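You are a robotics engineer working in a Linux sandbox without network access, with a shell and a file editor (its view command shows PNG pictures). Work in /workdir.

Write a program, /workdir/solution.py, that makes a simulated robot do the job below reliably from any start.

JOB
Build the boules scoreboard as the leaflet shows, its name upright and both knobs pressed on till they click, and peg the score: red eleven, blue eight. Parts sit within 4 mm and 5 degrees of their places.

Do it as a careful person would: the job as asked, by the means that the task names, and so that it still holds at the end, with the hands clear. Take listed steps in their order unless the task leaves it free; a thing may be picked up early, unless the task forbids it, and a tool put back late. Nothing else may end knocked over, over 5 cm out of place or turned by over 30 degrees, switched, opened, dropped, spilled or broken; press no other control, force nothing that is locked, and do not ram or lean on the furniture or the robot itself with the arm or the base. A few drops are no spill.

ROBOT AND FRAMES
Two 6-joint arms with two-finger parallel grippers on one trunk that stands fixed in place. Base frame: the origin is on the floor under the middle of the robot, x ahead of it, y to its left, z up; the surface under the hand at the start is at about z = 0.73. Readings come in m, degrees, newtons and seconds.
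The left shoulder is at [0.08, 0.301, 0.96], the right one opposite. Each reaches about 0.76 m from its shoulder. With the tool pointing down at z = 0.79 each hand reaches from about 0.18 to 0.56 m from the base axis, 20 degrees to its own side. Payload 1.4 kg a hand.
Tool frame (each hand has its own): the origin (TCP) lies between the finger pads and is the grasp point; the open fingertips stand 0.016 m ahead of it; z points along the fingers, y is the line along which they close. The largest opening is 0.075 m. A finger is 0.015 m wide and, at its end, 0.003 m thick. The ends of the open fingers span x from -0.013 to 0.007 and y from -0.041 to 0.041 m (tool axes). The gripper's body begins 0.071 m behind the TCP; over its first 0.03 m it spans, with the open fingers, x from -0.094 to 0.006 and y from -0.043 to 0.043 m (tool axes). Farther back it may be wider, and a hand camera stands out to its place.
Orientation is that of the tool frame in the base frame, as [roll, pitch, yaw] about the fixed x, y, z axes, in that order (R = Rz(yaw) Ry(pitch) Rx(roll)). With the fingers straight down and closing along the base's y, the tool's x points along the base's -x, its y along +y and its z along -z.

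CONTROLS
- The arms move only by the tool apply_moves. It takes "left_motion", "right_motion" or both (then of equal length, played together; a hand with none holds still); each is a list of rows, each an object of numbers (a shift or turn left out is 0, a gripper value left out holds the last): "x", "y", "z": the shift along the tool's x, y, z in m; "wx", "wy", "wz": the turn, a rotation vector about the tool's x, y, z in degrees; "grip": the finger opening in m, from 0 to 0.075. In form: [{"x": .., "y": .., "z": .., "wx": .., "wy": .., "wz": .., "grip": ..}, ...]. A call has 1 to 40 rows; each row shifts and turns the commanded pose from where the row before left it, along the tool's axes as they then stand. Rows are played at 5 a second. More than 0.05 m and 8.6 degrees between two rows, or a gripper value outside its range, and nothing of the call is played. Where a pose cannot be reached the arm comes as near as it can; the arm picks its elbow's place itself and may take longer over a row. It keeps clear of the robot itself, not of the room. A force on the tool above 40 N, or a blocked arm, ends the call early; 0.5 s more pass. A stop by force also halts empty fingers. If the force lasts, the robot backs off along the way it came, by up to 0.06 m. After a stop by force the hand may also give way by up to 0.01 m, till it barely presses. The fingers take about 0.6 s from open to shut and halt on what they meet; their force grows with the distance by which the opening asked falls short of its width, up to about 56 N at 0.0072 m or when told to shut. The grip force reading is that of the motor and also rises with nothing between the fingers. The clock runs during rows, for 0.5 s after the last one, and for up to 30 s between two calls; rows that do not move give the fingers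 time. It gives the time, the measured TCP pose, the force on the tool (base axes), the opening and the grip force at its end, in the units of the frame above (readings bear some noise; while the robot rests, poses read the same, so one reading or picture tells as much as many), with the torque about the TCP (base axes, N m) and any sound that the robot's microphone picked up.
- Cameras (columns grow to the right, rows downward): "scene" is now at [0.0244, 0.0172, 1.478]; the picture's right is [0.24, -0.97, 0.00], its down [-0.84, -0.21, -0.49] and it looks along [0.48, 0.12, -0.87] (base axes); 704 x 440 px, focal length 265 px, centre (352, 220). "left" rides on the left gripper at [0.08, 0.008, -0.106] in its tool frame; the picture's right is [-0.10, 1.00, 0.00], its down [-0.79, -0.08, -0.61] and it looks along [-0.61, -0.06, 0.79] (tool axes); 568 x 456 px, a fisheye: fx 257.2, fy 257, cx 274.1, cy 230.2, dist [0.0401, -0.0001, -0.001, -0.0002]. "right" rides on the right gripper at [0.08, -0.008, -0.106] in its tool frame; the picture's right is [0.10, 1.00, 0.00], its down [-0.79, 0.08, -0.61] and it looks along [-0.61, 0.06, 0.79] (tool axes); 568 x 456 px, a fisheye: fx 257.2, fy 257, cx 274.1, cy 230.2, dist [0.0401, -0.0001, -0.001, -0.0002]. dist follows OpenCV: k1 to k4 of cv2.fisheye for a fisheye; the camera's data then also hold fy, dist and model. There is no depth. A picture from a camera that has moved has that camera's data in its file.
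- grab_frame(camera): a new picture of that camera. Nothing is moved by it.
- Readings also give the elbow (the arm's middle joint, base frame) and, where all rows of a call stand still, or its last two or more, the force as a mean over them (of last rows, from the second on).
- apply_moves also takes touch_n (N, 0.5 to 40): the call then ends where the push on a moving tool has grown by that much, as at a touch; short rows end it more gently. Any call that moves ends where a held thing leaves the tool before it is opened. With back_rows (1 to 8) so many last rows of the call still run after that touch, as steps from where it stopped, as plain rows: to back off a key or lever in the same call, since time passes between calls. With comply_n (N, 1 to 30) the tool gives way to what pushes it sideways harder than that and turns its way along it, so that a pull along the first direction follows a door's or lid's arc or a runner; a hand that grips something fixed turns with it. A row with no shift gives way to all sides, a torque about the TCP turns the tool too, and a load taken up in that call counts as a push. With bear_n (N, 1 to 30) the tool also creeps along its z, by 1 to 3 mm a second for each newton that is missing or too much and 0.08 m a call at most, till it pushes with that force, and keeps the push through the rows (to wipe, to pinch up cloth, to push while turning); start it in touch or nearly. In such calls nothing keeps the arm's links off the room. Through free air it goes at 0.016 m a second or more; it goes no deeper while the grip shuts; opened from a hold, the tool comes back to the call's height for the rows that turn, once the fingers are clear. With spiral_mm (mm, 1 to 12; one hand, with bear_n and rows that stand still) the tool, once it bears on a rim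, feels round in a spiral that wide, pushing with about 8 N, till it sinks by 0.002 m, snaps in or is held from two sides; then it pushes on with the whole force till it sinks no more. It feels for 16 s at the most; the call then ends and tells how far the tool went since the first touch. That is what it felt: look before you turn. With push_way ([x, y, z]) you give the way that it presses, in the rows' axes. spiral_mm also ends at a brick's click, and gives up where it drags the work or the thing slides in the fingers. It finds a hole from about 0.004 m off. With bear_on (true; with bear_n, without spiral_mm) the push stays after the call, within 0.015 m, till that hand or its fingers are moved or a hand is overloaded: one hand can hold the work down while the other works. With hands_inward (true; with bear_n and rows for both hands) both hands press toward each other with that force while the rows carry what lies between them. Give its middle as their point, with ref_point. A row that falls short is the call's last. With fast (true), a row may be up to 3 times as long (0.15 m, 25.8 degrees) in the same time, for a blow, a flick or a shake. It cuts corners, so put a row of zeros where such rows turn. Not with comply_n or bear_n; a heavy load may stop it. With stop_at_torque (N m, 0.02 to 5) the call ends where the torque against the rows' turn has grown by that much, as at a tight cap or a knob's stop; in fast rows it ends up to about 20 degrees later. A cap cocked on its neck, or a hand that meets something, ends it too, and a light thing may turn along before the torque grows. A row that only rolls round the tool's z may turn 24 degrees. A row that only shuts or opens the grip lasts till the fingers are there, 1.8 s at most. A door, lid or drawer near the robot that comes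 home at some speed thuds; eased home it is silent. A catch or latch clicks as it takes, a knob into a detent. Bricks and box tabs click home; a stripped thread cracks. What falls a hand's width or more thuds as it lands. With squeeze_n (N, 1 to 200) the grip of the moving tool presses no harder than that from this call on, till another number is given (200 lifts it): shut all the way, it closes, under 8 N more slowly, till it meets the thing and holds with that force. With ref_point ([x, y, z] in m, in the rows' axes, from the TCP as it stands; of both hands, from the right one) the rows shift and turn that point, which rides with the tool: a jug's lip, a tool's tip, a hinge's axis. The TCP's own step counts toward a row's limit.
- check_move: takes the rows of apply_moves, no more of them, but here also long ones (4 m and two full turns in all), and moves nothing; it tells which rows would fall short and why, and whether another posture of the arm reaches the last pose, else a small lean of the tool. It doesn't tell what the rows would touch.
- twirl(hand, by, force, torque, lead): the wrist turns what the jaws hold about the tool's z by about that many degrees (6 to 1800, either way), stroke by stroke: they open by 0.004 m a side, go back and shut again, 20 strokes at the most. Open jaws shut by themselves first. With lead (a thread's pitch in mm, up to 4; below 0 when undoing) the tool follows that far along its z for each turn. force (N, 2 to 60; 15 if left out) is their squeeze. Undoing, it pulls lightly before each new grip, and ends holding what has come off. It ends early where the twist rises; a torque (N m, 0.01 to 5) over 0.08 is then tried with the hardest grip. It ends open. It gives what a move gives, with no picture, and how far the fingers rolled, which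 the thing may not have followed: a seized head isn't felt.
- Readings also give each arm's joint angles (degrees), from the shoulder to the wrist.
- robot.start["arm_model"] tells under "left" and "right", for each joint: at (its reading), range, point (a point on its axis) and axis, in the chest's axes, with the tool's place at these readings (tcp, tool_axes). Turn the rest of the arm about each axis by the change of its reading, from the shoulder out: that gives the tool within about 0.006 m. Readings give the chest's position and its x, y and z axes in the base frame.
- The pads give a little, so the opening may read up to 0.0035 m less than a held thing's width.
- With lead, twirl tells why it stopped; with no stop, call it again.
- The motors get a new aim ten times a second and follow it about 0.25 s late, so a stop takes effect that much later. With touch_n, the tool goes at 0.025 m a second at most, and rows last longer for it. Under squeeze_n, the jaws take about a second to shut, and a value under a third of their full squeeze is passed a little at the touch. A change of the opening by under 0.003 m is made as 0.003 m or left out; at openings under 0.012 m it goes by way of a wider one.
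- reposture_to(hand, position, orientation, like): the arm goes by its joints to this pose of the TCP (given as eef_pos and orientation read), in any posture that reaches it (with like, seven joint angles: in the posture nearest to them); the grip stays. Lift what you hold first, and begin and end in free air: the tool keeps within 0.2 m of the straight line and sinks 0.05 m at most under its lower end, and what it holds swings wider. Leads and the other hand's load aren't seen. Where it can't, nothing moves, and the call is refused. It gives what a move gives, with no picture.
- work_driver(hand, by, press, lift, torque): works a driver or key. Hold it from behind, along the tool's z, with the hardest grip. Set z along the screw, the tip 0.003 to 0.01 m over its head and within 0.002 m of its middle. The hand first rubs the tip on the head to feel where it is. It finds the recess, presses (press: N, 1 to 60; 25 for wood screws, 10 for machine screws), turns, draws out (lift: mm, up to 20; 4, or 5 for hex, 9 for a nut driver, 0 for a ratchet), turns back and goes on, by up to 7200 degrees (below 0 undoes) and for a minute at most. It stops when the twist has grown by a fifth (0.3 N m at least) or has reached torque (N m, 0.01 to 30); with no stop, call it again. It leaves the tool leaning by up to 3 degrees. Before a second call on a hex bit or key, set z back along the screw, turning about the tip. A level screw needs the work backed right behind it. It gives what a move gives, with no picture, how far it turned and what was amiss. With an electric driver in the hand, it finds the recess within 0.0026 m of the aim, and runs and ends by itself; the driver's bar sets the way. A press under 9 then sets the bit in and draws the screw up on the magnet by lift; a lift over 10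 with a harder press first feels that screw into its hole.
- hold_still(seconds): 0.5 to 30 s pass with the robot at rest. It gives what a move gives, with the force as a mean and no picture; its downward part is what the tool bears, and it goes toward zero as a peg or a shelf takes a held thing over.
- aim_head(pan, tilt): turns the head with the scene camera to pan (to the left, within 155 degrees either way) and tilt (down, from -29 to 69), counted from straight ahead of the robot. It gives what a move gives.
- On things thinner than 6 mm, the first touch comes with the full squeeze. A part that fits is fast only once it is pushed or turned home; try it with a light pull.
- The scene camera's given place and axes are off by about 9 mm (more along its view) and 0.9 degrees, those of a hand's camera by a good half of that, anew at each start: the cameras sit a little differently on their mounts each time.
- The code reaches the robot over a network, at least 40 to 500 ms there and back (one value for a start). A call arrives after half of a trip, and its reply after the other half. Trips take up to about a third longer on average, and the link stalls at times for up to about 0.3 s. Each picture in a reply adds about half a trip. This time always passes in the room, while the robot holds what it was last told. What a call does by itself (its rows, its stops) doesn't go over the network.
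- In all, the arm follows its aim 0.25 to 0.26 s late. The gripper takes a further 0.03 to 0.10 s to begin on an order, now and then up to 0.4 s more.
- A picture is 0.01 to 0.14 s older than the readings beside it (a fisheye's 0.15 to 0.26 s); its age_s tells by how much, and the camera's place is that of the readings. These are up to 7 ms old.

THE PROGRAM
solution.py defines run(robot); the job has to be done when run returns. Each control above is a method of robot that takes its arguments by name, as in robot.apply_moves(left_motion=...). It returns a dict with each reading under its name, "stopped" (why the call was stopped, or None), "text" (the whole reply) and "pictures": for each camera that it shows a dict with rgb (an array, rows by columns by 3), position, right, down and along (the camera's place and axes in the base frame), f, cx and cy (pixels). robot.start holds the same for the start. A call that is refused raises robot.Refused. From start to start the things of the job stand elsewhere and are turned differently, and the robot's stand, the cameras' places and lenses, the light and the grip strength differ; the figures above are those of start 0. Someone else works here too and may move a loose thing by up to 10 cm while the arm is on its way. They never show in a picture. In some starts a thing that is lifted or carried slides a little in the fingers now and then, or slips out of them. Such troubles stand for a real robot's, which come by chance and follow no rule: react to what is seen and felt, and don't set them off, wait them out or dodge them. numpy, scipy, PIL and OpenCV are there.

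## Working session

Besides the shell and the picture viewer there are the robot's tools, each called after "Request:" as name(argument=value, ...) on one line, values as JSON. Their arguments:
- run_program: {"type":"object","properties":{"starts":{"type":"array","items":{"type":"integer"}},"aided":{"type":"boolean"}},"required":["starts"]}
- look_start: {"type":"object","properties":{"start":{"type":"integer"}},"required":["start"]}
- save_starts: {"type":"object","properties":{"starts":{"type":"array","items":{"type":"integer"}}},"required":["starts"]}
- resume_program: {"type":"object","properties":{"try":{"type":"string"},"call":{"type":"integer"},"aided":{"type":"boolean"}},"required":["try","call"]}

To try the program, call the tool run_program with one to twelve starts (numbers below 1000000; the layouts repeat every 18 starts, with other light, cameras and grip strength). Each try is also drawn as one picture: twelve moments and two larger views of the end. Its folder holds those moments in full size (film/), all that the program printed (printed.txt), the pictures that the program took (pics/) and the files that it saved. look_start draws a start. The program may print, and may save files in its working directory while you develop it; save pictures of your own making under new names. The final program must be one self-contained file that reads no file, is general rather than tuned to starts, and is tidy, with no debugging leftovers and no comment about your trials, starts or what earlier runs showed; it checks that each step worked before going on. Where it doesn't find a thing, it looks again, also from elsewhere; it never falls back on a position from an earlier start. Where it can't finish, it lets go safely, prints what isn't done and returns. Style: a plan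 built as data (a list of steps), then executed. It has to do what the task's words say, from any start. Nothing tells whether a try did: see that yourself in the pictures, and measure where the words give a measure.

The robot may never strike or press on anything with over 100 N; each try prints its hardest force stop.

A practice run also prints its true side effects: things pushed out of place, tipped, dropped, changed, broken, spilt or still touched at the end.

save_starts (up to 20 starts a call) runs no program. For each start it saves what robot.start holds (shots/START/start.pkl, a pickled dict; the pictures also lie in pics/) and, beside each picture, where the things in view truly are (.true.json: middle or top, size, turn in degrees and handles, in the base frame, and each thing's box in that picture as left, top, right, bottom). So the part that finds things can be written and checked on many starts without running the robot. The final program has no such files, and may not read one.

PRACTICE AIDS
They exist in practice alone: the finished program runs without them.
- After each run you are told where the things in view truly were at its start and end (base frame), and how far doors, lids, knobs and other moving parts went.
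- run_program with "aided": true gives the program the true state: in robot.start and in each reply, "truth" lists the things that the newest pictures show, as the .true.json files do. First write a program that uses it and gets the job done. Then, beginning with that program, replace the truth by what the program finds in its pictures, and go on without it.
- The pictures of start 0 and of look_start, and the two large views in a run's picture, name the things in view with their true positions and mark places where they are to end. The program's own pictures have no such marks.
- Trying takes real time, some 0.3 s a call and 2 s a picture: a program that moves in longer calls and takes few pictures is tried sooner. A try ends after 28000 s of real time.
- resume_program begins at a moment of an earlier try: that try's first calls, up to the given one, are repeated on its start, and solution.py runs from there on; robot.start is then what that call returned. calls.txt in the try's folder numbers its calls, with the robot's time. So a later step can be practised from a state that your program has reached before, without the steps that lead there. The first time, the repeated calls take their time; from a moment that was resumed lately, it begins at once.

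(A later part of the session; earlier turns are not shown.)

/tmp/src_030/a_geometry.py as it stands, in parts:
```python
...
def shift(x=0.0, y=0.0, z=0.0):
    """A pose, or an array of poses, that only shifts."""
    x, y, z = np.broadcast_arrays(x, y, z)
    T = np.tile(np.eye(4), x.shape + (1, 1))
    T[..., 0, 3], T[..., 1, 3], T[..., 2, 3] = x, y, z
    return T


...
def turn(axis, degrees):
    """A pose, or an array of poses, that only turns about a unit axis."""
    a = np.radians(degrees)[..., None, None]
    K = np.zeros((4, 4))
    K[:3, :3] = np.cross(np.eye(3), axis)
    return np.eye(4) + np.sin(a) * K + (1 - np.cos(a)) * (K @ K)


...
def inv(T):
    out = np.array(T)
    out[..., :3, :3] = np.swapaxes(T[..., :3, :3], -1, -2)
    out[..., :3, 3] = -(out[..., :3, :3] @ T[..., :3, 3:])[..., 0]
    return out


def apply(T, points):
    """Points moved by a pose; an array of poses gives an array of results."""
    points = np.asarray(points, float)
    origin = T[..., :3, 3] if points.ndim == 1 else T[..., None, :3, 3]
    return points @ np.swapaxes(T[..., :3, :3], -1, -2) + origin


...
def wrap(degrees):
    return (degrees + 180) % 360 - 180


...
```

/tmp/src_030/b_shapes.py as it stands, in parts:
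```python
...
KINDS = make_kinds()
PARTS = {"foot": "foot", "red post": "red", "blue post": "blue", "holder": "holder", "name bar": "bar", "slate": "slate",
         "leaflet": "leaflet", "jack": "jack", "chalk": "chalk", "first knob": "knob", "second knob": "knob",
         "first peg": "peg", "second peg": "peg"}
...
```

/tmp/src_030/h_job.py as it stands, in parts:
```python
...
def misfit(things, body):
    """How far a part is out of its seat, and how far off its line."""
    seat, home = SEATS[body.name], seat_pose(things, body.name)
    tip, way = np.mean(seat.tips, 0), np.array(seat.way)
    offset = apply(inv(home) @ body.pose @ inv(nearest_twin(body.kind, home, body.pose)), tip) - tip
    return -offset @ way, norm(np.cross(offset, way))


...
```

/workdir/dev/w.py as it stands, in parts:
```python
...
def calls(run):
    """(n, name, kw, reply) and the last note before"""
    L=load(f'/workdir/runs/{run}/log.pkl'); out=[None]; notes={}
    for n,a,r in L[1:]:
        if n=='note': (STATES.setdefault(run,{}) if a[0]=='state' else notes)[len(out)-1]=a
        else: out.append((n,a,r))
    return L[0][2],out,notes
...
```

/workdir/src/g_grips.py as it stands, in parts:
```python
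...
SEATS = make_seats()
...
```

View /tmp/p/a.png

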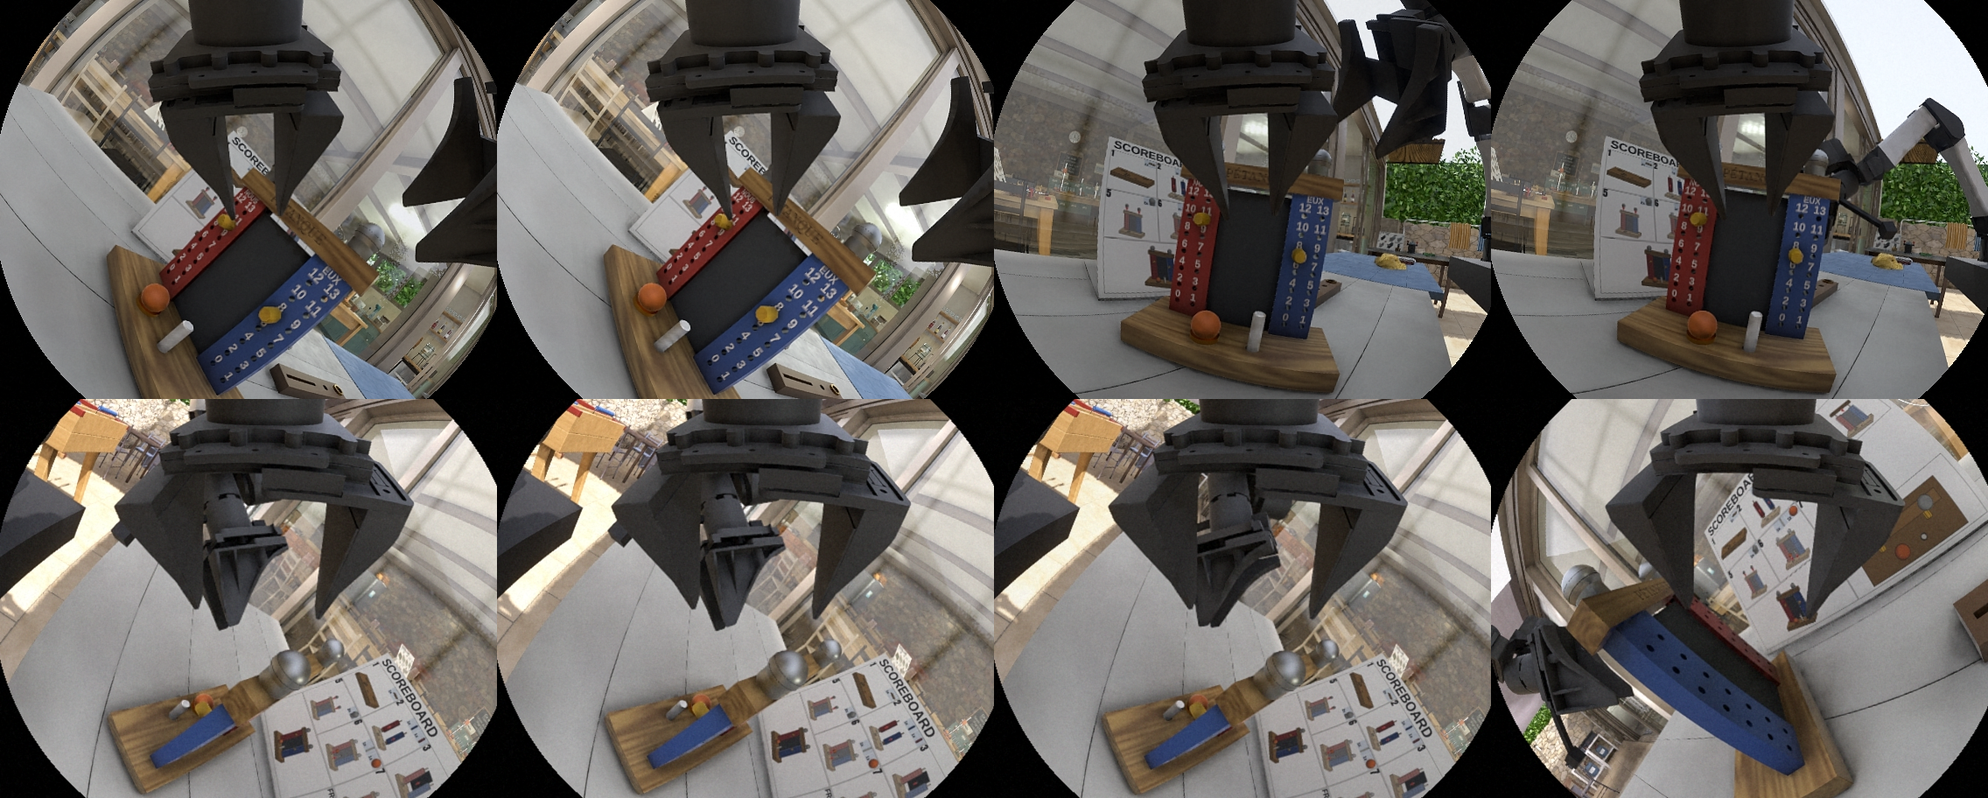

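```bash
cd /workdir/dev; cat > mis.py <<'E'
from w import *
class B: pass
for run in sorted(sum([glob.glob('/workdir/runs/%s_*'%b) for b in sys.argv[1:]],[])):
    run=os.path.basename(run)
    if not os.path.exists(f'/workdir/runs/{run}/log.pkl'): continue
    st,C,N=calls(run); k=max(j for j in N if N[j][0]=='look'); S=N[k][2]; th={}
    for n,v in S['things'].items():
        b=B(); b.name,b.pose,b.kind=n,v[0],KINDS[PARTS[n]]; th[n]=b
    print(run[:3],run[9:],' '.join('%s %4.1f/%3.1f'%(n[0]+n.split()[-1][:2],*(np.array(misfit(th,th[n]))*1e3)) for n in SEATS if n!='foot'))
E
python mis.py 027 028 030; sed -n 1,45p ../src/g_grips.py
```

```text
027 144 rpo  0.2/0.1 bpo  0.3/0.3 ssl -0.0/0.0 nba  0.0/0.1 fkn  0.3/0.2 skn  0.1/0.2 cch -1.1/0.8 jja -0.5/0.3 fpe  0.4/0.6 spe  0.3/0.9
027 147 rpo  0.1/0.3 bpo  0.4/0.2 ssl -0.1/0.9 nba  0.0/1.7 fkn  0.4/0.2 skn  0.3/0.3 cch -1.4/0.3 jja -0.6/0.1 fpe  1.2/0.6 spe  2.9/0.5
027 149 rpo  0.0/0.2 bpo  0.4/0.5 ssl -0.0/1.0 nba -0.3/0.4 fkn  0.5/0.1 skn  0.1/0.1 cch -1.0/0.6 jja -0.3/0.2 fpe  2.2/2.3 spe  0.3/0.5
027 150 rpo  0.3/0.3 bpo  0.6/0.1 ssl -0.2/0.2 nba -0.1/0.8 fkn  0.2/0.2 skn  0.1/0.2 cch -1.4/0.3 jja -0.5/0.3 fpe  1.2/0.6 spe  0.9/0.5
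027 152 rpo 71.4/449.8 bpo  2.4/391.4 ssl 234.0/168.9 nba -175.9/39.1 fkn -107.7/92.3 skn -281.5/208.2 cch -2.1/226.0 jja -5.2/313.2 fpe -59.6/192.7 spe  4.7/498.9
027 154 rpo  0.2/0.5 bpo  0.3/0.2 ssl  0.4/0.8 nba  0.2/0.5 fkn  0.5/0.2 skn  0.5/0.3 cch -1.3/0.7 jja -0.3/0.2 fpe  0.9/0.5 spe  0.7/0.6
027 155 rpo  0.3/0.3 bpo  0.3/0.3 ssl -0.4/0.2 nba -1.0/1.8 fkn  0.3/0.1 skn  0.5/0.4 cch -1.0/0.6 jja -0.5/0.4 fpe  0.6/1.0 spe -0.3/0.8
027 156 rpo  0.3/0.1 bpo  0.4/0.3 ssl -0.1/0.2 nba  0.1/0.5 fkn  0.5/0.1 skn  0.3/0.2 cch -1.1/0.1 jja -0.8/0.1 fpe  1.0/0.7 spe  0.2/1.0
027 157 rpo  0.4/0.1 bpo  0.5/0.2 ssl -0.3/0.3 nba  0.1/0.5 fkn  0.4/0.2 skn  0.3/0.1 cch -0.9/0.8 jja -0.7/0.1 fpe  0.8/0.4 spe  0.4/0.8
027 158 rpo  0.3/0.2 bpo  0.3/0.3 ssl -0.0/0.3 nba -0.1/0.5 fkn  0.4/0.3 skn  0.3/0.1 cch -1.3/0.8 jja -0.5/0.2 fpe  1.2/0.9 spe  1.3/1.0
027 159 rpo  0.7/0.7 bpo  0.7/0.2 ssl -0.5/2.7 nba -0.9/0.6 fkn  0.4/0.3 skn  0.4/0.1 cch -0.9/0.7 jja -0.3/0.3 fpe  1.1/0.6 spe  0.9/0.6
027 160 rpo  0.1/0.2 bpo  0.4/0.1 ssl  0.2/1.1 nba -0.1/0.7 fkn  1.4/3.7 skn  0.4/0.2 cch -1.2/0.9 jja -0.6/0.0 fpe  3.0/1.5 spe  1.2/0.8
028 163 rpo  0.2/0.2 bpo  0.3/0.2 ssl -0.3/4.4 nba  0.2/0.5 fkn  0.3/0.2 skn  0.2/0.3 cch -1.0/0.7 jja -1.4/0.8 fpe 59.2/124.2 spe -87.3/346.7
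028 164 rpo  0.4/0.3 bpo  0.7/0.5 ssl -19.8/258.9 nba -180.1/159.2 fkn -215.5/287.6 skn -214.9/141.0 cch -1.1/370.9 jja -5.1/452.7 fpe -222.3/372.1 spe -110.5/257.0
028 165 rpo  0.6/0.8 bpo  0.8/0.2 ssl -1.5/5.4 nba -0.1/0.3 fkn  0.7/0.2 skn  0.1/0.2 cch -0.9/0.3 jja -0.4/0.1 fpe  1.0/0.3 spe  0.9/1.0
028 166 rpo  0.4/0.1 bpo  0.6/0.4 ssl -0.1/0.2 nba  0.2/0.5 fkn  0.6/0.1 skn  0.2/0.2 cch -1.4/0.2 jja -0.6/0.1 fpe  0.9/0.5 spe  1.3/1.7
028 167 rpo  0.5/0.7 bpo  0.4/0.5 ssl -0.3/0.1 nba -0.0/0.7 fkn  0.3/1.7 skn  0.5/0.3 cch -1.4/0.7 jja -0.5/0.2 fpe  1.2/1.4 spe  1.3/0.6
028 169 rpo  0.4/0.6 bpo  0.7/0.2 ssl -0.3/0.4 nba  0.1/0.2 fkn  1.0/0.2 skn  0.5/0.1 cch -0.9/1.2 jja -0.4/0.9 fpe  1.3/0.6 spe  1.4/0.9
028 170 rpo  0.6/3.7 bpo  0.4/0.2 ssl  0.6/2.0 nba  1.2/2.6 fkn -0.4/0.2 skn  0.3/0.1 cch -1.3/0.4 jja -0.3/0.3 fpe  1.5/0.3 spe  0.9/0.7
028 171 rpo -0.1/0.6 bpo  0.4/0.3 ssl -1.0/0.3 nba -1.5/0.6 fkn  0.3/1.2 skn  0.1/0.1 cch -1.6/0.8 jja -0.9/0.3 fpe  0.8/0.3 spe  0.8/1.1
028 173 rpo  0.4/0.1 bpo  0.4/0.2 ssl -0.5/0.3 nba -0.0/0.4 fkn  0.3/0.3 skn  0.5/0.3 cch -1.1/0.6 jja -0.4/0.3 fpe  1.2/0.4 spe  0.1/0.8
028 175 rpo  0.3/1.2 bpo  0.4/0.4 ssl -0.2/4.6 nba  0.0/0.6 fkn  0.3/0.3 skn  0.2/0.3 cch -1.0/0.7 jja -0.4/0.3 fpe  1.3/2.3 spe  0.8/0.7
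028 176 rpo  0.3/0.2 bpo  0.5/0.2 ssl  0.0/0.1 nba -0.0/0.9 fkn  0.3/0.1 skn  0.3/0.2 cch -1.4/0.7 jja -0.7/0.3 fpe  0.0/0.4 spe  2.3/1.4
028 179 rpo  0.4/0.3 bpo  0.4/0.1 ssl -0.1/0.3 nba  0.3/0.4 fkn  0.5/0.2 skn  0.7/0.7 cch -0.9/1.9 jja -0.8/0.1 fpe  2.8/0.3 spe  1.2/0.8
030 181 rpo -0.4/0.5 bpo  0.4/0.3 ssl -0.0/0.1 nba  0.4/1.0 fkn  1.4/1.7 skn  0.5/0.3 cch -1.3/0.9 jja -0.4/0.2 fpe  3.0/0.9 spe  1.3/0.7
030 182 rpo  0.4/0.8 bpo  0.9/0.2 ssl -1.1/3.1 nba -0.3/1.1 fkn  0.5/0.3 skn  0.1/0.2 cch -1.3/0.2 jja -0.7/0.1 fpe  0.8/1.1 spe  0.7/0.8
030 183 rpo  0.4/0.2 bpo  0.2/0.8 ssl  0.1/0.0 nba  0.1/0.4 fkn  0.5/0.3 skn  1.0/2.7 cch -1.4/0.5 jja -0.5/0.1 fpe  0.8/0.9 spe  0.5/0.7
030 186 rpo  0.4/0.3 bpo  0.9/0.3 ssl -0.0/0.0 nba  0.4/2.7 fkn  1.5/3.7 skn  0.5/0.6 cch -1.3/0.6 jja -0.3/0.4 fpe -2.7/0.4 spe  2.5/0.8
030 188 rpo -0.1/0.9 bpo  0.3/0.3 ssl  0.0/0.4 nba -0.1/0.1 fkn  0.4/0.2 skn  0.3/0.2 cch -1.1/0.2 jja -0.4/0.2 fpe  1.6/0.2 spe  0.5/0.9
030 190 rpo  0.4/0.2 bpo  0.5/0.3 ssl -0.3/0.7 nba  0.2/0.9 fkn  0.6/0.4 skn  0.6/0.2 cch -1.1/0.5 jja -0.4/0.3 fpe  0.8/0.7 spe  0.8/0.5
030 192 rpo  0.1/0.4 bpo  0.1/1.0 ssl -0.3/1.1 nba -0.1/1.4 fkn  0.5/0.2 skn  0.6/0.2 cch  0.8/0.5 jja -0.7/0.1 fpe  0.5/0.8 spe  1.4/1.6
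030 194 rpo  0.3/0.5 bpo  0.5/0.7 ssl -0.2/0.1 nba -0.1/1.0 fkn  0.2/2.1 skn  0.3/0.4 cch -1.3/1.0 jja -0.6/0.2 fpe  1.1/0.7 spe -0.5/0.7
030 195 rpo  0.2/1.6 bpo  0.9/0.9 ssl  0.3/0.7 nba -1.8/1.1 fkn  0.7/1.6 skn  0.2/0.1 cch -1.3/0.7 jja -0.6/0.6 fpe  2.5/1.6 spe  1.1/0.6
030 196 rpo  1.3/2.3 bpo  0.6/0.2 ssl -0.2/0.4 nba  1.0/0.5 fkn -0.5/0.6 skn  0.5/0.2 cch -1.2/1.0 jja -0.5/0.2 fpe  1.5/2.8 spe  0.6/1.2
030 197 rpo -1.1/0.7 bpo  0.5/0.5 ssl  0.9/2.1 nba  0.6/0.9 fkn  1.8/2.7 skn  0.3/0.1 cch -1.4/0.3 jja -0.6/0.3 fpe  1.9/0.9 spe  1.2/1.0
030 198 rpo  0.4/0.5 bpo  0.8/0.1 ssl  0.1/0.1 nba -0.1/0.2 fkn  0.3/0.3 skn -0.0/3.9 cch -0.9/0.8 jja -0.3/0.4 fpe  0.8/1.1 spe  1.5/1.5


# ---------------------------------------------------------------- the board, and grips that lead there

@dataclass
class Seat:
    """A part's place on the board."""
    pose: np.ndarray         # in the foot's frame
    bases: tuple = ()        # the parts that it goes into
    depth: float = 0.0       # how far it goes in
    tips: tuple = ((0, 0, 0),)       # the part's points that go in first
    sway: tuple = (0.8, 0.0)         # degrees of tilt and spin that help it in
    touch: float = 1.5       # newtons with which it feels for the hole
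    way: tuple = (0, 0, -1)  # in the part's frame
    slides: tuple = (0.0,)   # how far short of its place it may be let go
    clicks: bool = False
    swing: float = 0.02      # how far its tip may swing aside when it slips in
    stride: float = 0.02     # how far it is pushed at a time


def make_seats():
    """In the leaflet's order."""
    posts = {colour + " post": move(mortise(colour) * MM) for colour in SIDE}
    centre = sum(posts.values()) / 2
    seats = {"foot": Seat(np.eye(4), depth=0.02)}
    for name, pose in posts.items():
        seats[name] = Seat(pose, ("foot",), TENON * MM, [-TENON * MM * Z], (0.8, 1.5), stride=0.006)
    seats["slate"] = Seat(centre, tuple(posts), POST_HEIGHT * MM, [-0.041 * X, 0.041 * X], (0.3, 1.2), 1.0,
                          slides=(0, 0.01, 0.02, 0.03, 0.045), swing=0.0015)
    seats["name bar"] = Seat(centre @ shift(z=POST_HEIGHT * MM), tuple(posts), 0.034, [-0.065 * X, 0.065 * X], (0.5, 0.8))
    for number, (name, pose) in zip(("first", "second"), posts.items()):
        seats[number + " knob"] = Seat(pose @ shift(z=(POST_HEIGHT + BAR_HEIGHT) * MM), (name,), 0.010, clicks=True)
    seats["chalk"] = Seat(move(np.r_[CHALK_HOLE, FOOT_TOP - 18] * MM), ("foot",), 0.018, touch=1.0)
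    seats["jack"] = Seat(move(np.r_[RING, 41.5] * MM), ("foot",), 0.004, [-0.0145 * Z], touch=0.8)
    for number, colour, (name, pose) in zip(("first", "second"), SIDE, posts.items()):
        seats[number + " peg"] = Seat(pose @ move(score_hole(SCORE[colour]) * MM) @ LYING, (name,), 0.016, [0.016 * Z],
                                      touch=0.7, way=Z)
    return seats


SEATS = make_seats()
LIFT, REGRASP = 0.03, 5.0


class Stop:
```

```bash
cd /workdir; cat src/d_world.py
```

```text
# ---------------------------------------------------------------- the filter

def spread(mm, degrees, axes=np.eye(4)):
    """A pose's covariance from its spreads along and about some axes."""
    R = np.kron(np.eye(2), axes[:3, :3])
    sigma = np.r_[np.broadcast_to(mm, 3) * MM, np.radians(np.broadcast_to(degrees, 3))]
    return R * sigma ** 2 @ R.T


def adjoint(T):
    A = np.kron(np.eye(2), T[:3, :3])
    A[:3, 3:] = np.cross(T[:3, 3], T[:3, :3].T).T
    return A


class Filter:
    """A Kalman filter on the errors of all its members."""

    def __init__(self):
        self.members, self.P = [], np.zeros((0, 0))

    def enrol(self, member, covariance):
        n = len(self.P)
        self.members.append(member)
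        self.P = np.pad(self.P, (0, len(covariance)))
        self.P[n:, n:] = covariance
        return slice(n, len(self.P))

    def fade(self, index, keep, noise):
        self.P[index] *= keep
        self.P[:, index] *= keep
        self.P[index, index] += noise

    def update(self, G, H, b):
        """Takes in the information H and b about G times the errors."""
        PG = self.P @ G.T
        gain = PG @ np.linalg.inv(np.eye(len(H)) + H @ G @ PG)
        self.P -= gain @ H @ PG.T
        self.P = (self.P + self.P.T) / 2
        for member in self.members:
            member.correct(gain[member.index] @ b)


class Frame:
    """A pose that rides on its parent, known only so well."""

    def __init__(self, kalman, parent=None, rel=np.eye(4), covariance=np.zeros((6, 6))):
        self.kalman, self.parent, self.rel = kalman, parent, rel
        self.index = kalman.enrol(self, covariance)

    @property
    def pose(self):
        return self.parent.pose @ self.rel if self.parent else self.rel

    def jacobian(self):
        J = self.parent.jacobian() if self.parent else np.zeros((6, len(self.kalman.P)))
        J[:, self.index] = adjoint(self.pose)
        return J

    def correct(self, error):
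        self.rel = self.rel @ twist(error)

    def settle(self, parent, rel, covariance):
        self.parent, self.rel = parent, rel
        self.kalman.fade(self.index, 0.0, covariance)

    def loosen(self, covariance):
        self.kalman.fade(self.index, 1.0, covariance)


class Joints:
    """Where an arm truly is, given its readings: a shifted base, and joints with offsets, sag, play and drift."""
    OFFSET, SAG, SLUMP = [0.8, 0.7, 0.8, 2.8, 1.6, 2.1], [0, 2, 2, 4, 4, 2], [0, 0, 0, 0.12, 0.15, 0.1]
    PLAY, DRIFT = [0.12, 0.03, 0.03, 0.06, 0.08, 0.1], [0.06, 0.06, 0.06, 0.1, 0.12, 0.1]

    def __init__(self, kalman, chain, q):
        self.kalman, self.chain = kalman, chain
        sigma = np.r_[[0.005] * 3, self.OFFSET, self.SAG, self.SLUMP, self.PLAY, self.DRIFT]
        # The readings are nearly right about the fingertips' place, so the base's shift undoes most of the offsets there.
        tie = np.eye(len(sigma))
        tie[:3, 4:8] = -chain.jacobian(q)[:3, 1:5]
        self.index = kalman.enrol(self, tie * sigma ** 2 @ tie.T)
        self.values, self.way, self.q = np.zeros(len(sigma)), np.zeros(6), q
        self.read(q)

    def _terms(self, q):
        J = self.chain.jacobian(q)
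        weight = self.chain.pose(q)[:3, :3] @ (-0.035, 0, -0.1)
        lever = -np.degrees(J[2] + np.cross(J[3:].T, weight)[:, 2])
        return np.hstack([np.diag(v) for v in (np.ones(6), lever, np.tanh(lever / 0.01), -self.way, np.ones(6))])

    def read(self, q):
        keep = math.exp(-norm(q - self.q) / 40)
        self.values[-6:] *= keep
        self.kalman.fade(slice(self.index.stop - 6, self.index.stop), keep, (1 - keep ** 2) * np.diag(self.DRIFT) ** 2)
        self.way = np.clip(self.way + (q - self.q) / 0.15, -1, 1)
        self.q, self.terms = q, self._terms(q)
        self.correct(0.0)

    def correct(self, error):
        self.values = self.values + error
        self.true = self.q + self.terms @ self.values[3:]
        self.pose = move(self.values[:3]) @ self.chain.pose(self.true)

    def jacobian(self):
        J = np.zeros((6, len(self.kalman.P)))
        J[:, self.index] = np.hstack([np.eye(6, 3), adjoint(move(self.pose[:3, 3])) @ self.chain.jacobian(self.true) @ self.terms])
        return J

    def reading_for(self, true):
        return true - self._terms(true) @ self.values[3:]


class Body(Frame):
    """A thing with a shape; known tells whether its pose can be trusted."""

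    def __init__(self, kalman, name, kind):
        super().__init__(kalman, rel=shift(0.35, 0.0, TABLE))
        self.name, self.kind, self.shape = name, kind, kind.shape
        self.known, self.fits = False, []
        self.tumbled = False     # whether it may lie in any way, and not only on the table
        self.trusted = False     # whether it is taken to sit in the fingers as it was gripped, whatever the pictures seem to show
        self.failures = []       # the arms and grips that it didn't work with

    @property
    def centre(self):
        return apply(self.pose, self.shape.middle)

    @property
    def size(self):
        return norm(np.ptp(self.shape.blocks[0], axis=0))

    @property
    def seated(self):
        return isinstance(self.parent, Body) and self.parent.name != "holder"

    def rides_on(self, other):
        return self is other or (isinstance(self.parent, Body) and self.parent.rides_on(other))


FAIR, GOOD, FINE = 0.33, 0.4, 0.5      # the qualities from which a match is heeded, speaks for a thing, and is heeded in the hand
CLEARLY = 2.0                          # the merit of a thing that is seen beyond doubt


@dataclass
class Fit:
    """How a body's edges matched a picture: its shift from the guess, and the information about that."""
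    shift: np.ndarray
    H: np.ndarray
    b: np.ndarray
    quality: float
    length: float
    surprise: float

    @property
    def merit(self):
        """Above 0 where the picture speaks for the body being there."""
        return (self.quality - GOOD) * math.sqrt(min(self.length, 400))


class View:
    """A picture, taken by a camera of the filter, in which bodies are matched."""

    def __init__(self, world, camera, data):
        self.world, self.camera, self.picture = world, camera, Picture(data)
        x, y = grid(np.arange(0.25, 0.65, 0.01), np.arange(-0.4, 0.7, 0.01))
        table = np.c_[x, y, np.full(len(x), TABLE)]
        table = table[self.sees(table)]
        if len(table) > 150:
            self.picture.balance(self.pixels(table))
            world.whites[camera] = self.picture.white
        self.picture.white = world.whites.get(camera, self.picture.white)

    def pixels(self, points):
        return self.picture.project(apply(inv(self.camera.pose), points))

    def sees(self, points, but=()):
        seen = self.picture.shows(self.pixels(points))
        seen[seen] = ~self.world.hides(self.camera.pose[:3, 3], points[seen], but)
        return seen

    def _outline(self, body, M):
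        """The rows of a body's outline that show when its pose in the camera is M."""
        eye = inv(M)[:3, 3]
        rows = body.shape.outline(eye)
        rows = rows[~body.shape.hides(eye, rows[:, :3], -0.0006)]
        if not body.shape.solids:
            return rows[self.picture.shows(self.picture.project(apply(M, rows[:, :3])))]
        return rows[self.sees(apply(self.camera.pose @ M, rows[:, :3]), [body])]

    def _edges(self, rows, M):
        """Pixels, normals, pixel lengths and the pixels' Jacobians by the body's pose."""
        points = rows[:, :3]
        pixels = self.picture.project(apply(M, points))
        slope = np.stack([self.picture.project(apply(M, points + 1e-5 * axis)) - pixels for axis in np.eye(3)], -1) / 1e-5
        along, out = (slope @ rows[:, 5:8, None])[..., 0], (slope @ rows[:, 8:11, None])[..., 0]
        normals = unit(along)[:, ::-1] * (-1, 1)
        normals *= np.where((normals * out).sum(1) < 0, -1, 1)[:, None]
        return pixels, normals, norm(along, axis=1) * rows[:, 4], np.concatenate([slope, np.cross(points[:, None], slope)], -1)

    def _seek(self, rows, M, S):
        """The shift, within the covariance S, at which an outline best fits the blurred picture."""
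        rows = rows[::1 + len(rows) // 110]
        pixels, normals, lengths, J = self._edges(rows, M)
        values, vectors = np.linalg.eigh(S)
        root = vectors * np.sqrt(np.maximum(values, 0))
        _, sways, ways = np.linalg.svd((J @ root).reshape(-1, 6) / math.sqrt(len(rows)), full_matrices=False)
        root, weights = root @ ways.T, np.minimum(lengths, 6)
        if sways[0] < 1.0:
            return np.zeros(6)
        blurs = [b for b in (6.0, 3.0, 1.5) if b < min(sways[0], norm(pixels.std(0)) / (8 if STEEL in rows[:, 3] else 2))] + [1.0]
        random = np.random.default_rng(0)
        z = random.normal(size=(int(np.clip(40 * np.maximum(sways / blurs[0], 1).prod(), 400, 6000)), 6)) * 1.4 * np.minimum(sways, 1)
        for blur in np.repeat(blurs, 2):
            moved = pixels + (z @ (J @ root).reshape(-1, 6).T).reshape(len(z), -1, 2)
            score = self.picture.evidence(moved, normals, rows[:, 3].astype(int), blur) @ weights / weights.sum()
            best = z[np.argsort(0.005 * (z * z).sum(1) - score)[:30]]
            z = np.vstack([best, np.repeat(best, 15, 0) + random.normal(size=(450, 6)) * np.minimum(0.6 * blur / sways, 0.4)])
        return root @ z[0]

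    def match(self, body, pose, S):
        """Fits a body, guessed at a pose with the covariance S against the camera."""
        guess = inv(self.camera.pose) @ pose
        rows = self._outline(body, guess)
        return self._refine(body, guess, S, self._seek(rows, guess, S)) if len(rows) >= 10 else None

    def _refine(self, body, guess, S, x):
        """Draws an outline, from a shift, onto the nearest edges; a seventh unknown lets it swell or shrink a little."""
        S, x = block_diag(S, 1.0), np.r_[x, 0.0]
        for reach, widths in ((4, (1.6, 1.2, 0.9)), (2.5, (0.9, 0.7, 0.6)), (2, (0.6, 0.5))):
            M = guess @ twist(x[:6])
            rows = self._outline(body, M)
            if len(rows) < 10:
                return None
            pixels, normals, lengths, J = self._edges(rows, M)
            A = (normals[:, None] @ J)[:, 0]
            scale = norm(A[:, :3], axis=1) * MM
            offsets, strengths = self.picture.peaks(pixels, normals, rows[:, 3].astype(int), reach)
            offsets, lengths = offsets + (A @ x[:6])[:, None], np.minimum(lengths, 4)
            A = np.c_[A, np.hypot(0.25, 0.2 * scale) * (rows[:, 3] > 0)]
            for width in widths:
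                near = strengths * np.exp(-0.5 * ((offsets - (A @ x)[:, None]) / np.hypot(width, 0.25 * scale)[:, None]) ** 2)
                found = near.sum(1)
                weights = lengths / 4 * found / (found + 0.3)
                weights *= min(1.0, 20 / max(weights.sum(), 1e-6)) / ((0.6 * width) ** 2 + (0.2 * scale) ** 2)
                H, b = A.T @ (A * weights[:, None]), A.T @ (weights * (near * offsets).sum(1) / (found + 1e-9))
                pull = np.linalg.solve(np.eye(7) + H @ S, b)
                x = S @ pull
        lengths = lengths * (rows[:, 3] > 0)
        quality = near.max(1) @ lengths / (lengths.sum() + 5) / body.kind.contrast
        tie = H[:6, 6] / (H[6, 6] + 1)
        return Fit(x[:6], H[:6, :6] - np.outer(tie, H[6, :6]), b[:6] - tie * b[6], float(quality), float(lengths.sum()), float(pull @ x))

    def speaks_for(self, body, pose):
        """The merit of one of the poses in which a thing looks much the same; for the bar, by how well its name reads."""
        if body.kind is not KINDS["bar"]:
            fit = self.match(body, pose, self.doubt(body) + spread(1, 1))
            return fit.merit if fit and fit.length > 25 else 0.0
        side = -np.sign(apply(inv(pose), self.camera.pose[:3, 3])[1])
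        x, z = np.meshgrid(span(45, 0.5), BAR_HEIGHT / 2 - span(11, 0.5))
        face = apply(pose, np.dstack([side * x, np.full(x.shape, -12 * side), z]) * MM)
        if self.sees(face[::4, ::4].reshape(-1, 3), [body]).mean() < 0.7:
            return 0.0
        ink = -strokes(sample(self.picture.tone, self.pixels(face))[..., 0], 0.8)
        return 20 * max(cv2.matchTemplate(ink, lettering(), cv2.TM_CCOEFF_NORMED).max() - 0.25, 0)

    def coupling(self, body):
        """How the filter's errors shift a body against the camera."""
        return adjoint(inv(body.pose)) @ (body.jacobian() - self.camera.jacobian())

    def doubt(self, body):
        G = self.coupling(body)
        return G @ self.world.kalman.P @ G.T

    def fit(self, body, extra=0.0):
        return self.match(body, body.pose, self.doubt(body) + extra)
```

```bash
cd /workdir/dev; grep -n "hole" ../src/b_shapes.py | head -20; cat > pegang.py <<'E'
from w import *
for run in sorted(sum([glob.glob('/workdir/runs/%s_*'%b) for b in sys.argv[1:]],[])):
    run=os.path.basename(run); st,C,N=calls(run); k=max(j for j in N if N[j][0]=='look'); S=N[k][2]['things']
    th=[c[2].get('truth') for c in C[1:] if c[0]=='grab_frame'][-6:]; th=[t['things'] if isinstance(t,dict) else t for t in th if t]
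    th=[t for t in th if sum(x['name']=='score peg' for x in t)==2 and any(x['name']=='scoreboard foot' for x in t)]
    if not th: continue
    th=th[-1]; f=[t for t in th if t['name']=='scoreboard foot'][0]
    pegs=sorted([t for t in th if t['name']=='score peg'],key=lambda t:-t['centre'][2])
    print(run,[(round(wrap(t['yaw']-f['yaw']),1),np.round(np.array(t['size'])*1e3,1).tolist()) for t in pegs])
print(pegs[0])
E
python pegang.py 030 028
```

```text
6:CUES = ("crease", "hole", "dark", "steel", "white", "wood", "red", "blue", "yellow", "orange", "brown")
69:    def hole(self, centre, face, radius, count):
71:        self._edge(centre + radius * rim, np.cross(face, rim), rim, face, face, "hole")
131:def score_hole(points):
140:        shape.patch(mortise(colour), 16.5 * X, 6.3 * Y, "hole")
141:    return shape.hole(np.r_[CHALK_HOLE, FOOT_TOP], Z, 6.4, 20).rod(*RING, FOOT_TOP, 31, 15, "crease", (1,))
148:        shape.hole(score_hole(points), -Y, 2.7, 8)
155:        shape.hole(np.array([x, 0, BAR_HEIGHT]), Z, 4.4, 16).hole(x * X, -Z, 4.4, 16)
028_start163 [(113.0, [14.0, 14.0, 34.0]), (75.0, [14.0, 14.0, 34.0])]
028_start164 [(55.0, [14.0, 14.0, 34.0]), (29.0, [14.0, 14.0, 34.0])]
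028_start165 [(-9.0, [14.0, 14.0, 34.0]), (3.0, [14.0, 14.0, 34.0])]
028_start166 [(-3.0, [14.0, 14.0, 34.0]), (4.0, [14.0, 14.0, 34.0])]
028_start167 [(4.0, [14.0, 14.0, 34.0]), (0.0, [14.0, 14.0, 34.0])]
028_start169 [(3.0, [14.0, 14.0, 34.0]), (9.0, [14.0, 14.0, 34.0])]
028_start170 [(-2.0, [14.0, 14.0, 34.0]), (8.0, [14.0, 14.0, 34.0])]
028_start171 [(1.0, [14.0, 14.0, 34.0]), (0.0, [14.0, 14.0, 34.0])]
028_start173 [(4.0, [14.0, 14.0, 34.0]), (5.0, [14.0, 14.0, 34.0])]
028_start175 [(-4.0, [14.0, 14.0, 34.0]), (-3.0, [14.0, 14.0, 34.0])]
028_start176 [(-3.0, [14.0, 14.0, 34.0]), (-4.0, [14.0, 14.0, 34.0])]
028_start179 [(0.0, [14.0, 14.0, 34.0]), (3.0, [14.0, 14.0, 34.0])]
030_start181 [(2.0, [14.0, 14.0, 34.0]), (2.0, [14.0, 14.0, 34.0])]
030_start182 [(0.0, [14.0, 14.0, 34.0]), (2.0, [14.0, 14.0, 34.0])]
030_start183 [(3.0, [14.0, 14.0, 34.0]), (3.0, [14.0, 14.0, 34.0])]
030_start186 [(1.0, [14.0, 14.0, 34.0]), (3.0, [14.0, 14.0, 34.0])]
030_start188 [(3.0, [14.0, 14.0, 34.0]), (7.0, [14.0, 14.0, 34.0])]
030_start190 [(-4.0, [14.0, 14.0, 34.0]), (3.0, [14.0, 14.0, 34.0])]
030_start192 [(-4.0, [14.0, 14.0, 34.0]), (3.0, [14.0, 14.0, 34.0])]
030_start194 [(-4.0, [14.0, 14.0, 34.0]), (-1.0, [14.0, 14.0, 34.0])]
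030_start195 [(3.0, [14.0, 14.0, 34.0]), (4.0, [14.0, 14.0, 34.0])]
030_start196 [(1.0, [14.0, 14.0, 34.0]), (2.0, [14.0, 14.0, 34.0])]
030_start197 [(3.0, [14.0, 14.0, 34.0]), (8.0, [14.0, 14.0, 34.0])]
030_start198 [(-3.0, [14.0, 14.0, 34.0]), (3.0, [14.0, 14.0, 34.0])]
{'name': 'score peg', 'centre': [0.394, 0.311, 0.876], 'size': [0.014, 0.014, 0.034], 'yaw': -54.0, 'tilt': 94, 'foot_top_z': [0.866, 0.887]}
```

```bash
cd /workdir; python - <<'E'
from PIL import Image
import glob,os
W=Image.new('RGB',(568*4,456*2))
for j,s in enumerate((223,240)):
    d='runs/031_start%d/pics/'%s
    fs=sorted([f for f in glob.glob(d+'*.png') if 'scene' not in f],key=lambda f:int(os.path.basename(f).split('_')[0]))[-4:]
    print(fs)
    for i,f in enumerate(fs): W.paste(Image.open(f).rotate(180),(568*i,456*j))
W.resize((1988,798),Image.LANCZOS).save('/tmp/p/a.png')
E
```

```text
['runs/031_start223/pics/1029_left.png', 'runs/031_start223/pics/1030_right.png', 'runs/031_start223/pics/1033_left.png', 'runs/031_start223/pics/1034_right.png']
['runs/031_start240/pics/966_left.png', 'runs/031_start240/pics/967_right.png', 'runs/031_start240/pics/970_left.png', 'runs/031_start240/pics/971_right.png']
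```

View /tmp/p/a.png

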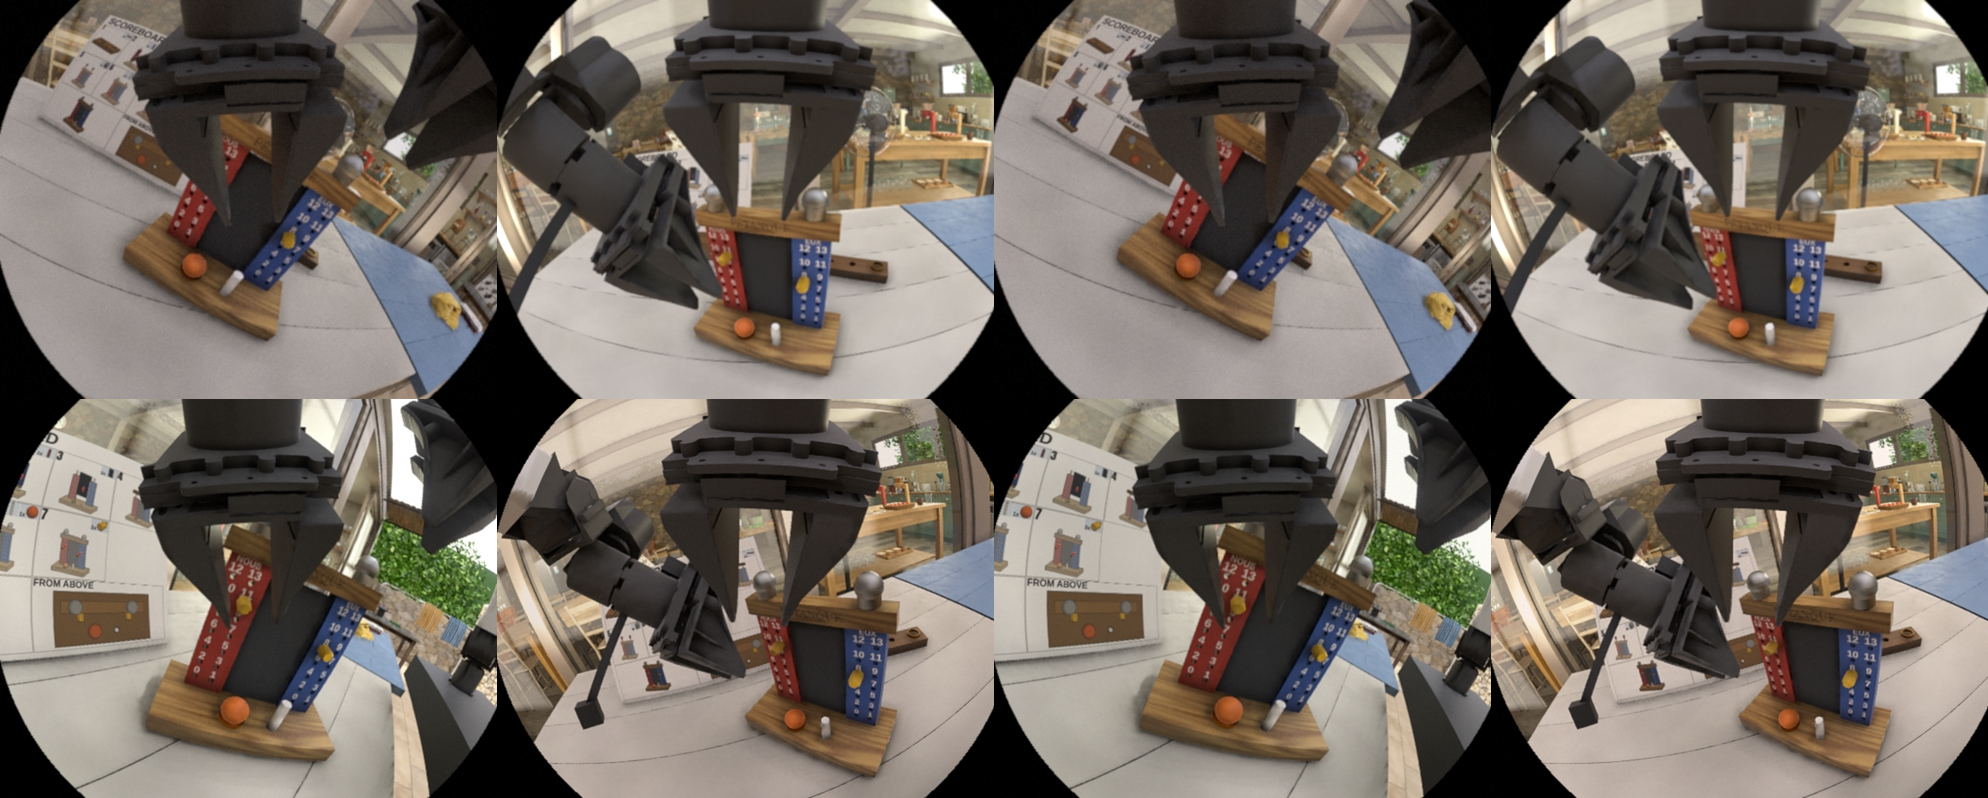

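```bash
cd /workdir/dev; cat > pegang.py <<'E'
from w import *
rows=[]
for run in sorted(sum([glob.glob('/workdir/runs/%s_*'%b) for b in sys.argv[1:]],[])):
    run=os.path.basename(run); st,C,N=calls(run); k=max(j for j in N if N[j][0]=='look'); S=N[k][2]['things']
    th=[c[2].get('truth') for c in C[1:] if c[0]=='grab_frame'][-6:]; th=[t['things'] if isinstance(t,dict) else t for t in th if t]
    th=[t for t in th if sum(x['name']=='score peg' for x in t)==2 and any(x['name']=='scoreboard foot' for x in t)]
    if not th: continue
    th=th[-1]; f=[t for t in th if t['name']=='scoreboard foot'][0]; F=shift(*f['centre'][:2],.73)@turn(Z,f['yaw'])
    pegs=sorted([t for t in th if t['name']=='score peg'],key=lambda t:-t['centre'][2])
    for t,n in zip(pegs,('first peg','second peg')):
        if t['centre'][2]<0.8: continue
        ax=S['foot'][0][:3,:3].T@S[n][0][:3,2]
        rows.append((wrap(t['yaw']-f['yaw']),t['tilt']-90,11.5-apply(inv(F),t['centre'])[1]*1e3,np.diff(t['foot_top_z'])[0]*1e3,-np.degrees(np.arcsin(ax[0])),np.degrees(np.arcsin(ax[2])),run,n))
for r in sorted(rows): print('yaw %4.0f tilt %2.0f out %4.1f height %2.0f  est yaw %4.1f tilt %4.1f'%r[:6],*r[6:])
print({t['name']:t.get('tilt') for t in th})
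E
python pegang.py 030 028 027 023
```

```text
yaw   -9 tilt  4 out -0.7 height 21  est yaw -1.0 tilt  2.0 028_start165 first peg
yaw   -4 tilt  3 out -0.8 height 21  est yaw  0.2 tilt  0.3 030_start192 first peg
yaw   -4 tilt  3 out -0.1 height 21  est yaw -2.3 tilt  1.3 027_start147 first peg
yaw   -4 tilt  3 out  0.2 height 21  est yaw -2.2 tilt -0.8 028_start175 first peg
yaw   -4 tilt  4 out -0.1 height 21  est yaw -0.1 tilt  0.6 027_start156 first peg
yaw   -4 tilt  4 out  0.0 height 21  est yaw -0.8 tilt  2.4 023_start137 first peg
yaw   -4 tilt  4 out  0.0 height 21  est yaw -1.5 tilt  1.5 030_start194 first peg
yaw   -4 tilt  4 out  0.5 height 21  est yaw -1.1 tilt  0.9 027_start144 first peg
yaw   -4 tilt  4 out  0.5 height 21  est yaw  0.1 tilt  1.0 030_start190 first peg
yaw   -4 tilt  4 out  0.7 height 21  est yaw -0.9 tilt  5.3 028_start176 second peg
yaw   -3 tilt  3 out -0.5 height 21  est yaw -0.7 tilt  0.9 028_start176 first peg
yaw   -3 tilt  3 out -0.3 height 21  est yaw -0.8 tilt  0.0 028_start175 second peg
yaw   -3 tilt  3 out  0.2 height 21  est yaw -1.1 tilt  1.1 027_start157 first peg
yaw   -3 tilt  4 out -0.3 height 21  est yaw -0.3 tilt  0.1 027_start158 first peg
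yaw   -3 tilt  4 out  0.1 height 21  est yaw -0.1 tilt  2.0 028_start166 first peg
yaw   -3 tilt  4 out  0.2 height 21  est yaw -0.3 tilt  0.2 030_start198 first peg
yaw   -2 tilt  3 out  1.0 height 21  est yaw -0.3 tilt -0.0 023_start126 first peg
yaw   -2 tilt  4 out  0.5 height 21  est yaw -1.2 tilt  5.0 028_start170 first peg
yaw   -1 tilt  3 out  0.5 height 19  est yaw  0.2 tilt  0.2 030_start194 second peg
yaw    0 tilt  3 out -0.5 height 19  est yaw -1.3 tilt  1.9 023_start131 first peg
yaw    0 tilt  3 out -0.5 height 19  est yaw -1.4 tilt  5.2 028_start167 second peg
yaw    0 tilt  3 out -0.4 height 19  est yaw  1.7 tilt  3.6 027_start160 first peg
yaw    0 tilt  3 out -0.2 height 19  est yaw -0.8 tilt  0.5 023_start126 second peg
yaw    0 tilt  3 out  0.3 height 19  est yaw -0.1 tilt  0.2 027_start150 first peg
yaw    0 tilt  3 out  0.5 height 19  est yaw -0.3 tilt -0.2 030_start182 first peg
yaw    0 tilt  3 out  0.8 height 19  est yaw  0.1 tilt  0.0 023_start128 first peg
yaw    0 tilt  4 out -0.5 height 21  est yaw  0.5 tilt  0.3 023_start131 second peg
yaw    0 tilt  4 out -0.4 height 17  est yaw  0.5 tilt  0.1 028_start171 second peg
yaw    0 tilt  4 out  0.7 height 19  est yaw -0.9 tilt  2.6 028_start179 first peg
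yaw    1 tilt  3 out -0.5 height 19  est yaw -1.4 tilt  1.9 023_start138 first peg
yaw    1 tilt  3 out  0.2 height 19  est yaw -0.4 tilt  0.8 023_start129 first peg
yaw    1 tilt  3 out  0.2 height 19  est yaw  0.6 tilt  2.4 030_start186 first peg
yaw    1 tilt  3 out  0.7 height 19  est yaw  0.8 tilt  1.2 028_start171 first peg
yaw    1 tilt  4 out -0.4 height 17  est yaw -0.3 tilt  0.1 027_start155 second peg
yaw    1 tilt  4 out -0.2 height 21  est yaw  4.6 tilt  2.2 027_start149 first peg
yaw    1 tilt  4 out  0.0 height 21  est yaw  1.0 tilt  8.8 030_start196 first peg
yaw    1 tilt  4 out  0.3 height 21  est yaw -2.9 tilt  3.0 023_start127 first peg
yaw    1 tilt  4 out  1.0 height 19  est yaw  0.2 tilt -0.0 027_start149 second peg
yaw    2 tilt  3 out -0.9 height 21  est yaw  0.4 tilt  0.6 023_start130 second peg
yaw    2 tilt  3 out -0.5 height 21  est yaw -0.0 tilt  0.1 023_start143 second peg
yaw    2 tilt  3 out -0.2 height 21  est yaw -0.2 tilt  0.3 030_start182 second peg
yaw    2 tilt  3 out -0.1 height 19  est yaw -0.2 tilt  0.8 023_start143 first peg
yaw    2 tilt  4 out -0.7 height 21  est yaw  3.1 tilt  1.9 030_start181 first peg
yaw    2 tilt  4 out -0.4 height 21  est yaw  0.8 tilt -0.2 030_start181 second peg
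yaw    2 tilt  4 out -0.3 height 21  est yaw  0.2 tilt  0.5 027_start159 first peg
yaw    2 tilt  4 out -0.0 height 21  est yaw -0.3 tilt  5.2 023_start138 second peg
yaw    2 tilt  4 out -0.0 height 21  est yaw -0.0 tilt  0.7 023_start129 second peg
yaw    2 tilt  4 out  0.3 height 21  est yaw -0.6 tilt -0.2 030_start196 second peg
yaw    2 tilt  4 out  0.3 height 21  est yaw  0.1 tilt  0.7 023_start140 first peg
yaw    2 tilt  4 out  0.7 height 21  est yaw -2.2 tilt  1.7 023_start133 first peg
yaw    2 tilt  4 out  0.8 height 21  est yaw -0.7 tilt  0.3 027_start160 second peg
yaw    3 tilt  3 out -0.6 height 19  est yaw  0.8 tilt  3.4 028_start169 first peg
yaw    3 tilt  3 out -0.5 height 21  est yaw  0.0 tilt -0.0 030_start183 second peg
yaw    3 tilt  3 out -0.4 height 21  est yaw  0.1 tilt  0.1 027_start159 second peg
yaw    3 tilt  3 out -0.4 height 21  est yaw  0.8 tilt  1.1 028_start179 second peg
yaw    3 tilt  3 out -0.1 height 21  est yaw -0.4 tilt  0.1 023_start127 second peg
yaw    3 tilt  3 out  0.5 height 21  est yaw -0.4 tilt  0.3 030_start190 second peg
yaw    3 tilt  3 out  0.7 height 21  est yaw -0.3 tilt  1.0 027_start150 second peg
yaw    3 tilt  4 out -0.5 height 21  est yaw -0.4 tilt  1.4 027_start154 first peg
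yaw    3 tilt  4 out -0.0 height 21  est yaw  0.1 tilt  0.5 028_start165 second peg
yaw    3 tilt  4 out  0.4 height 21  est yaw -0.1 tilt  5.7 030_start192 second peg
yaw    3 tilt  4 out  0.5 height 21  est yaw  2.8 tilt  5.6 030_start195 first peg
yaw    3 tilt  4 out  0.5 height 21  est yaw -1.2 tilt  1.5 030_start183 first peg
yaw    3 tilt  4 out  0.7 height 21  est yaw -0.6 tilt  1.5 030_start188 first peg
yaw    3 tilt  4 out  0.7 height 21  est yaw -0.0 tilt  0.3 030_start198 second peg
yaw    3 tilt  4 out  0.8 height 21  est yaw -0.2 tilt -1.1 030_start197 first peg
yaw    3 tilt  5 out  0.7 height 21  est yaw  0.9 tilt  4.8 030_start186 second peg
yaw    4 tilt  3 out -1.4 height 21  est yaw -0.5 tilt  0.6 027_start157 second peg
yaw    4 tilt  3 out -0.8 height 21  est yaw -0.2 tilt  0.0 027_start144 second peg
yaw    4 tilt  3 out -0.8 height 21  est yaw -0.1 tilt  0.2 023_start128 second peg
yaw    4 tilt  3 out -0.5 height 21  est yaw -0.2 tilt  0.3 027_start154 second peg
yaw    4 tilt  3 out -0.4 height 21  est yaw -1.4 tilt  6.0 028_start166 second peg
yaw    4 tilt  3 out -0.3 height 21  est yaw  0.0 tilt  0.3 027_start156 second peg
yaw    4 tilt  3 out -0.2 height 21  est yaw  0.7 tilt  0.3 023_start137 second peg
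yaw    4 tilt  3 out -0.2 height 21  est yaw  0.9 tilt  1.1 030_start195 second peg
yaw    4 tilt  4 out -0.4 height 21  est yaw -0.6 tilt  1.1 027_start155 first peg
yaw    4 tilt  4 out  0.8 height 21  est yaw  0.1 tilt  1.6 028_start173 first peg
yaw    4 tilt  5 out  1.5 height 22  est yaw -0.4 tilt  5.7 028_start167 first peg
yaw    5 tilt  3 out -0.4 height 21  est yaw  0.2 tilt  0.4 028_start173 second peg
yaw    5 tilt  4 out -0.3 height 21  est yaw  1.1 tilt  5.2 023_start130 first peg
yaw    7 tilt  4 out -0.3 height 21  est yaw  0.6 tilt  0.9 023_start140 second peg
yaw    7 tilt  4 out  0.6 height 21  est yaw -0.2 tilt  1.0 030_start188 second peg
yaw    8 tilt  4 out -0.5 height 21  est yaw -0.3 tilt  0.2 028_start170 second peg
yaw    8 tilt  4 out  0.3 height 21  est yaw -0.2 tilt  0.0 030_start197 second peg
yaw    8 tilt  5 out  2.3 height 22  est yaw  0.5 tilt  4.2 027_start147 second peg
yaw    9 tilt  4 out -0.1 height 21  est yaw  0.2 tilt  0.2 028_start169 second peg
yaw   10 tilt  5 out  0.2 height 22  est yaw  0.3 tilt  0.5 023_start133 second peg
yaw   13 tilt  3 out -0.1 height 19  est yaw -0.3 tilt  1.0 023_start135 first peg
yaw   15 tilt  4 out  0.1 height 19  est yaw -0.2 tilt  0.4 027_start158 second peg
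yaw   89 tilt  4 out  0.9 height 17  est yaw  0.1 tilt  0.6 023_start135 second peg
{'scoreboard foot': 0, 'red score post': 0, 'score peg': 94, 'blue score post': 0, 'slate': 0, 'chalk stick': 0, 'jack ball': 5, 'name bar': 0, 'ball knob': 0, 'scoreboard leaflet': 0, 'slate holder': 0}
```

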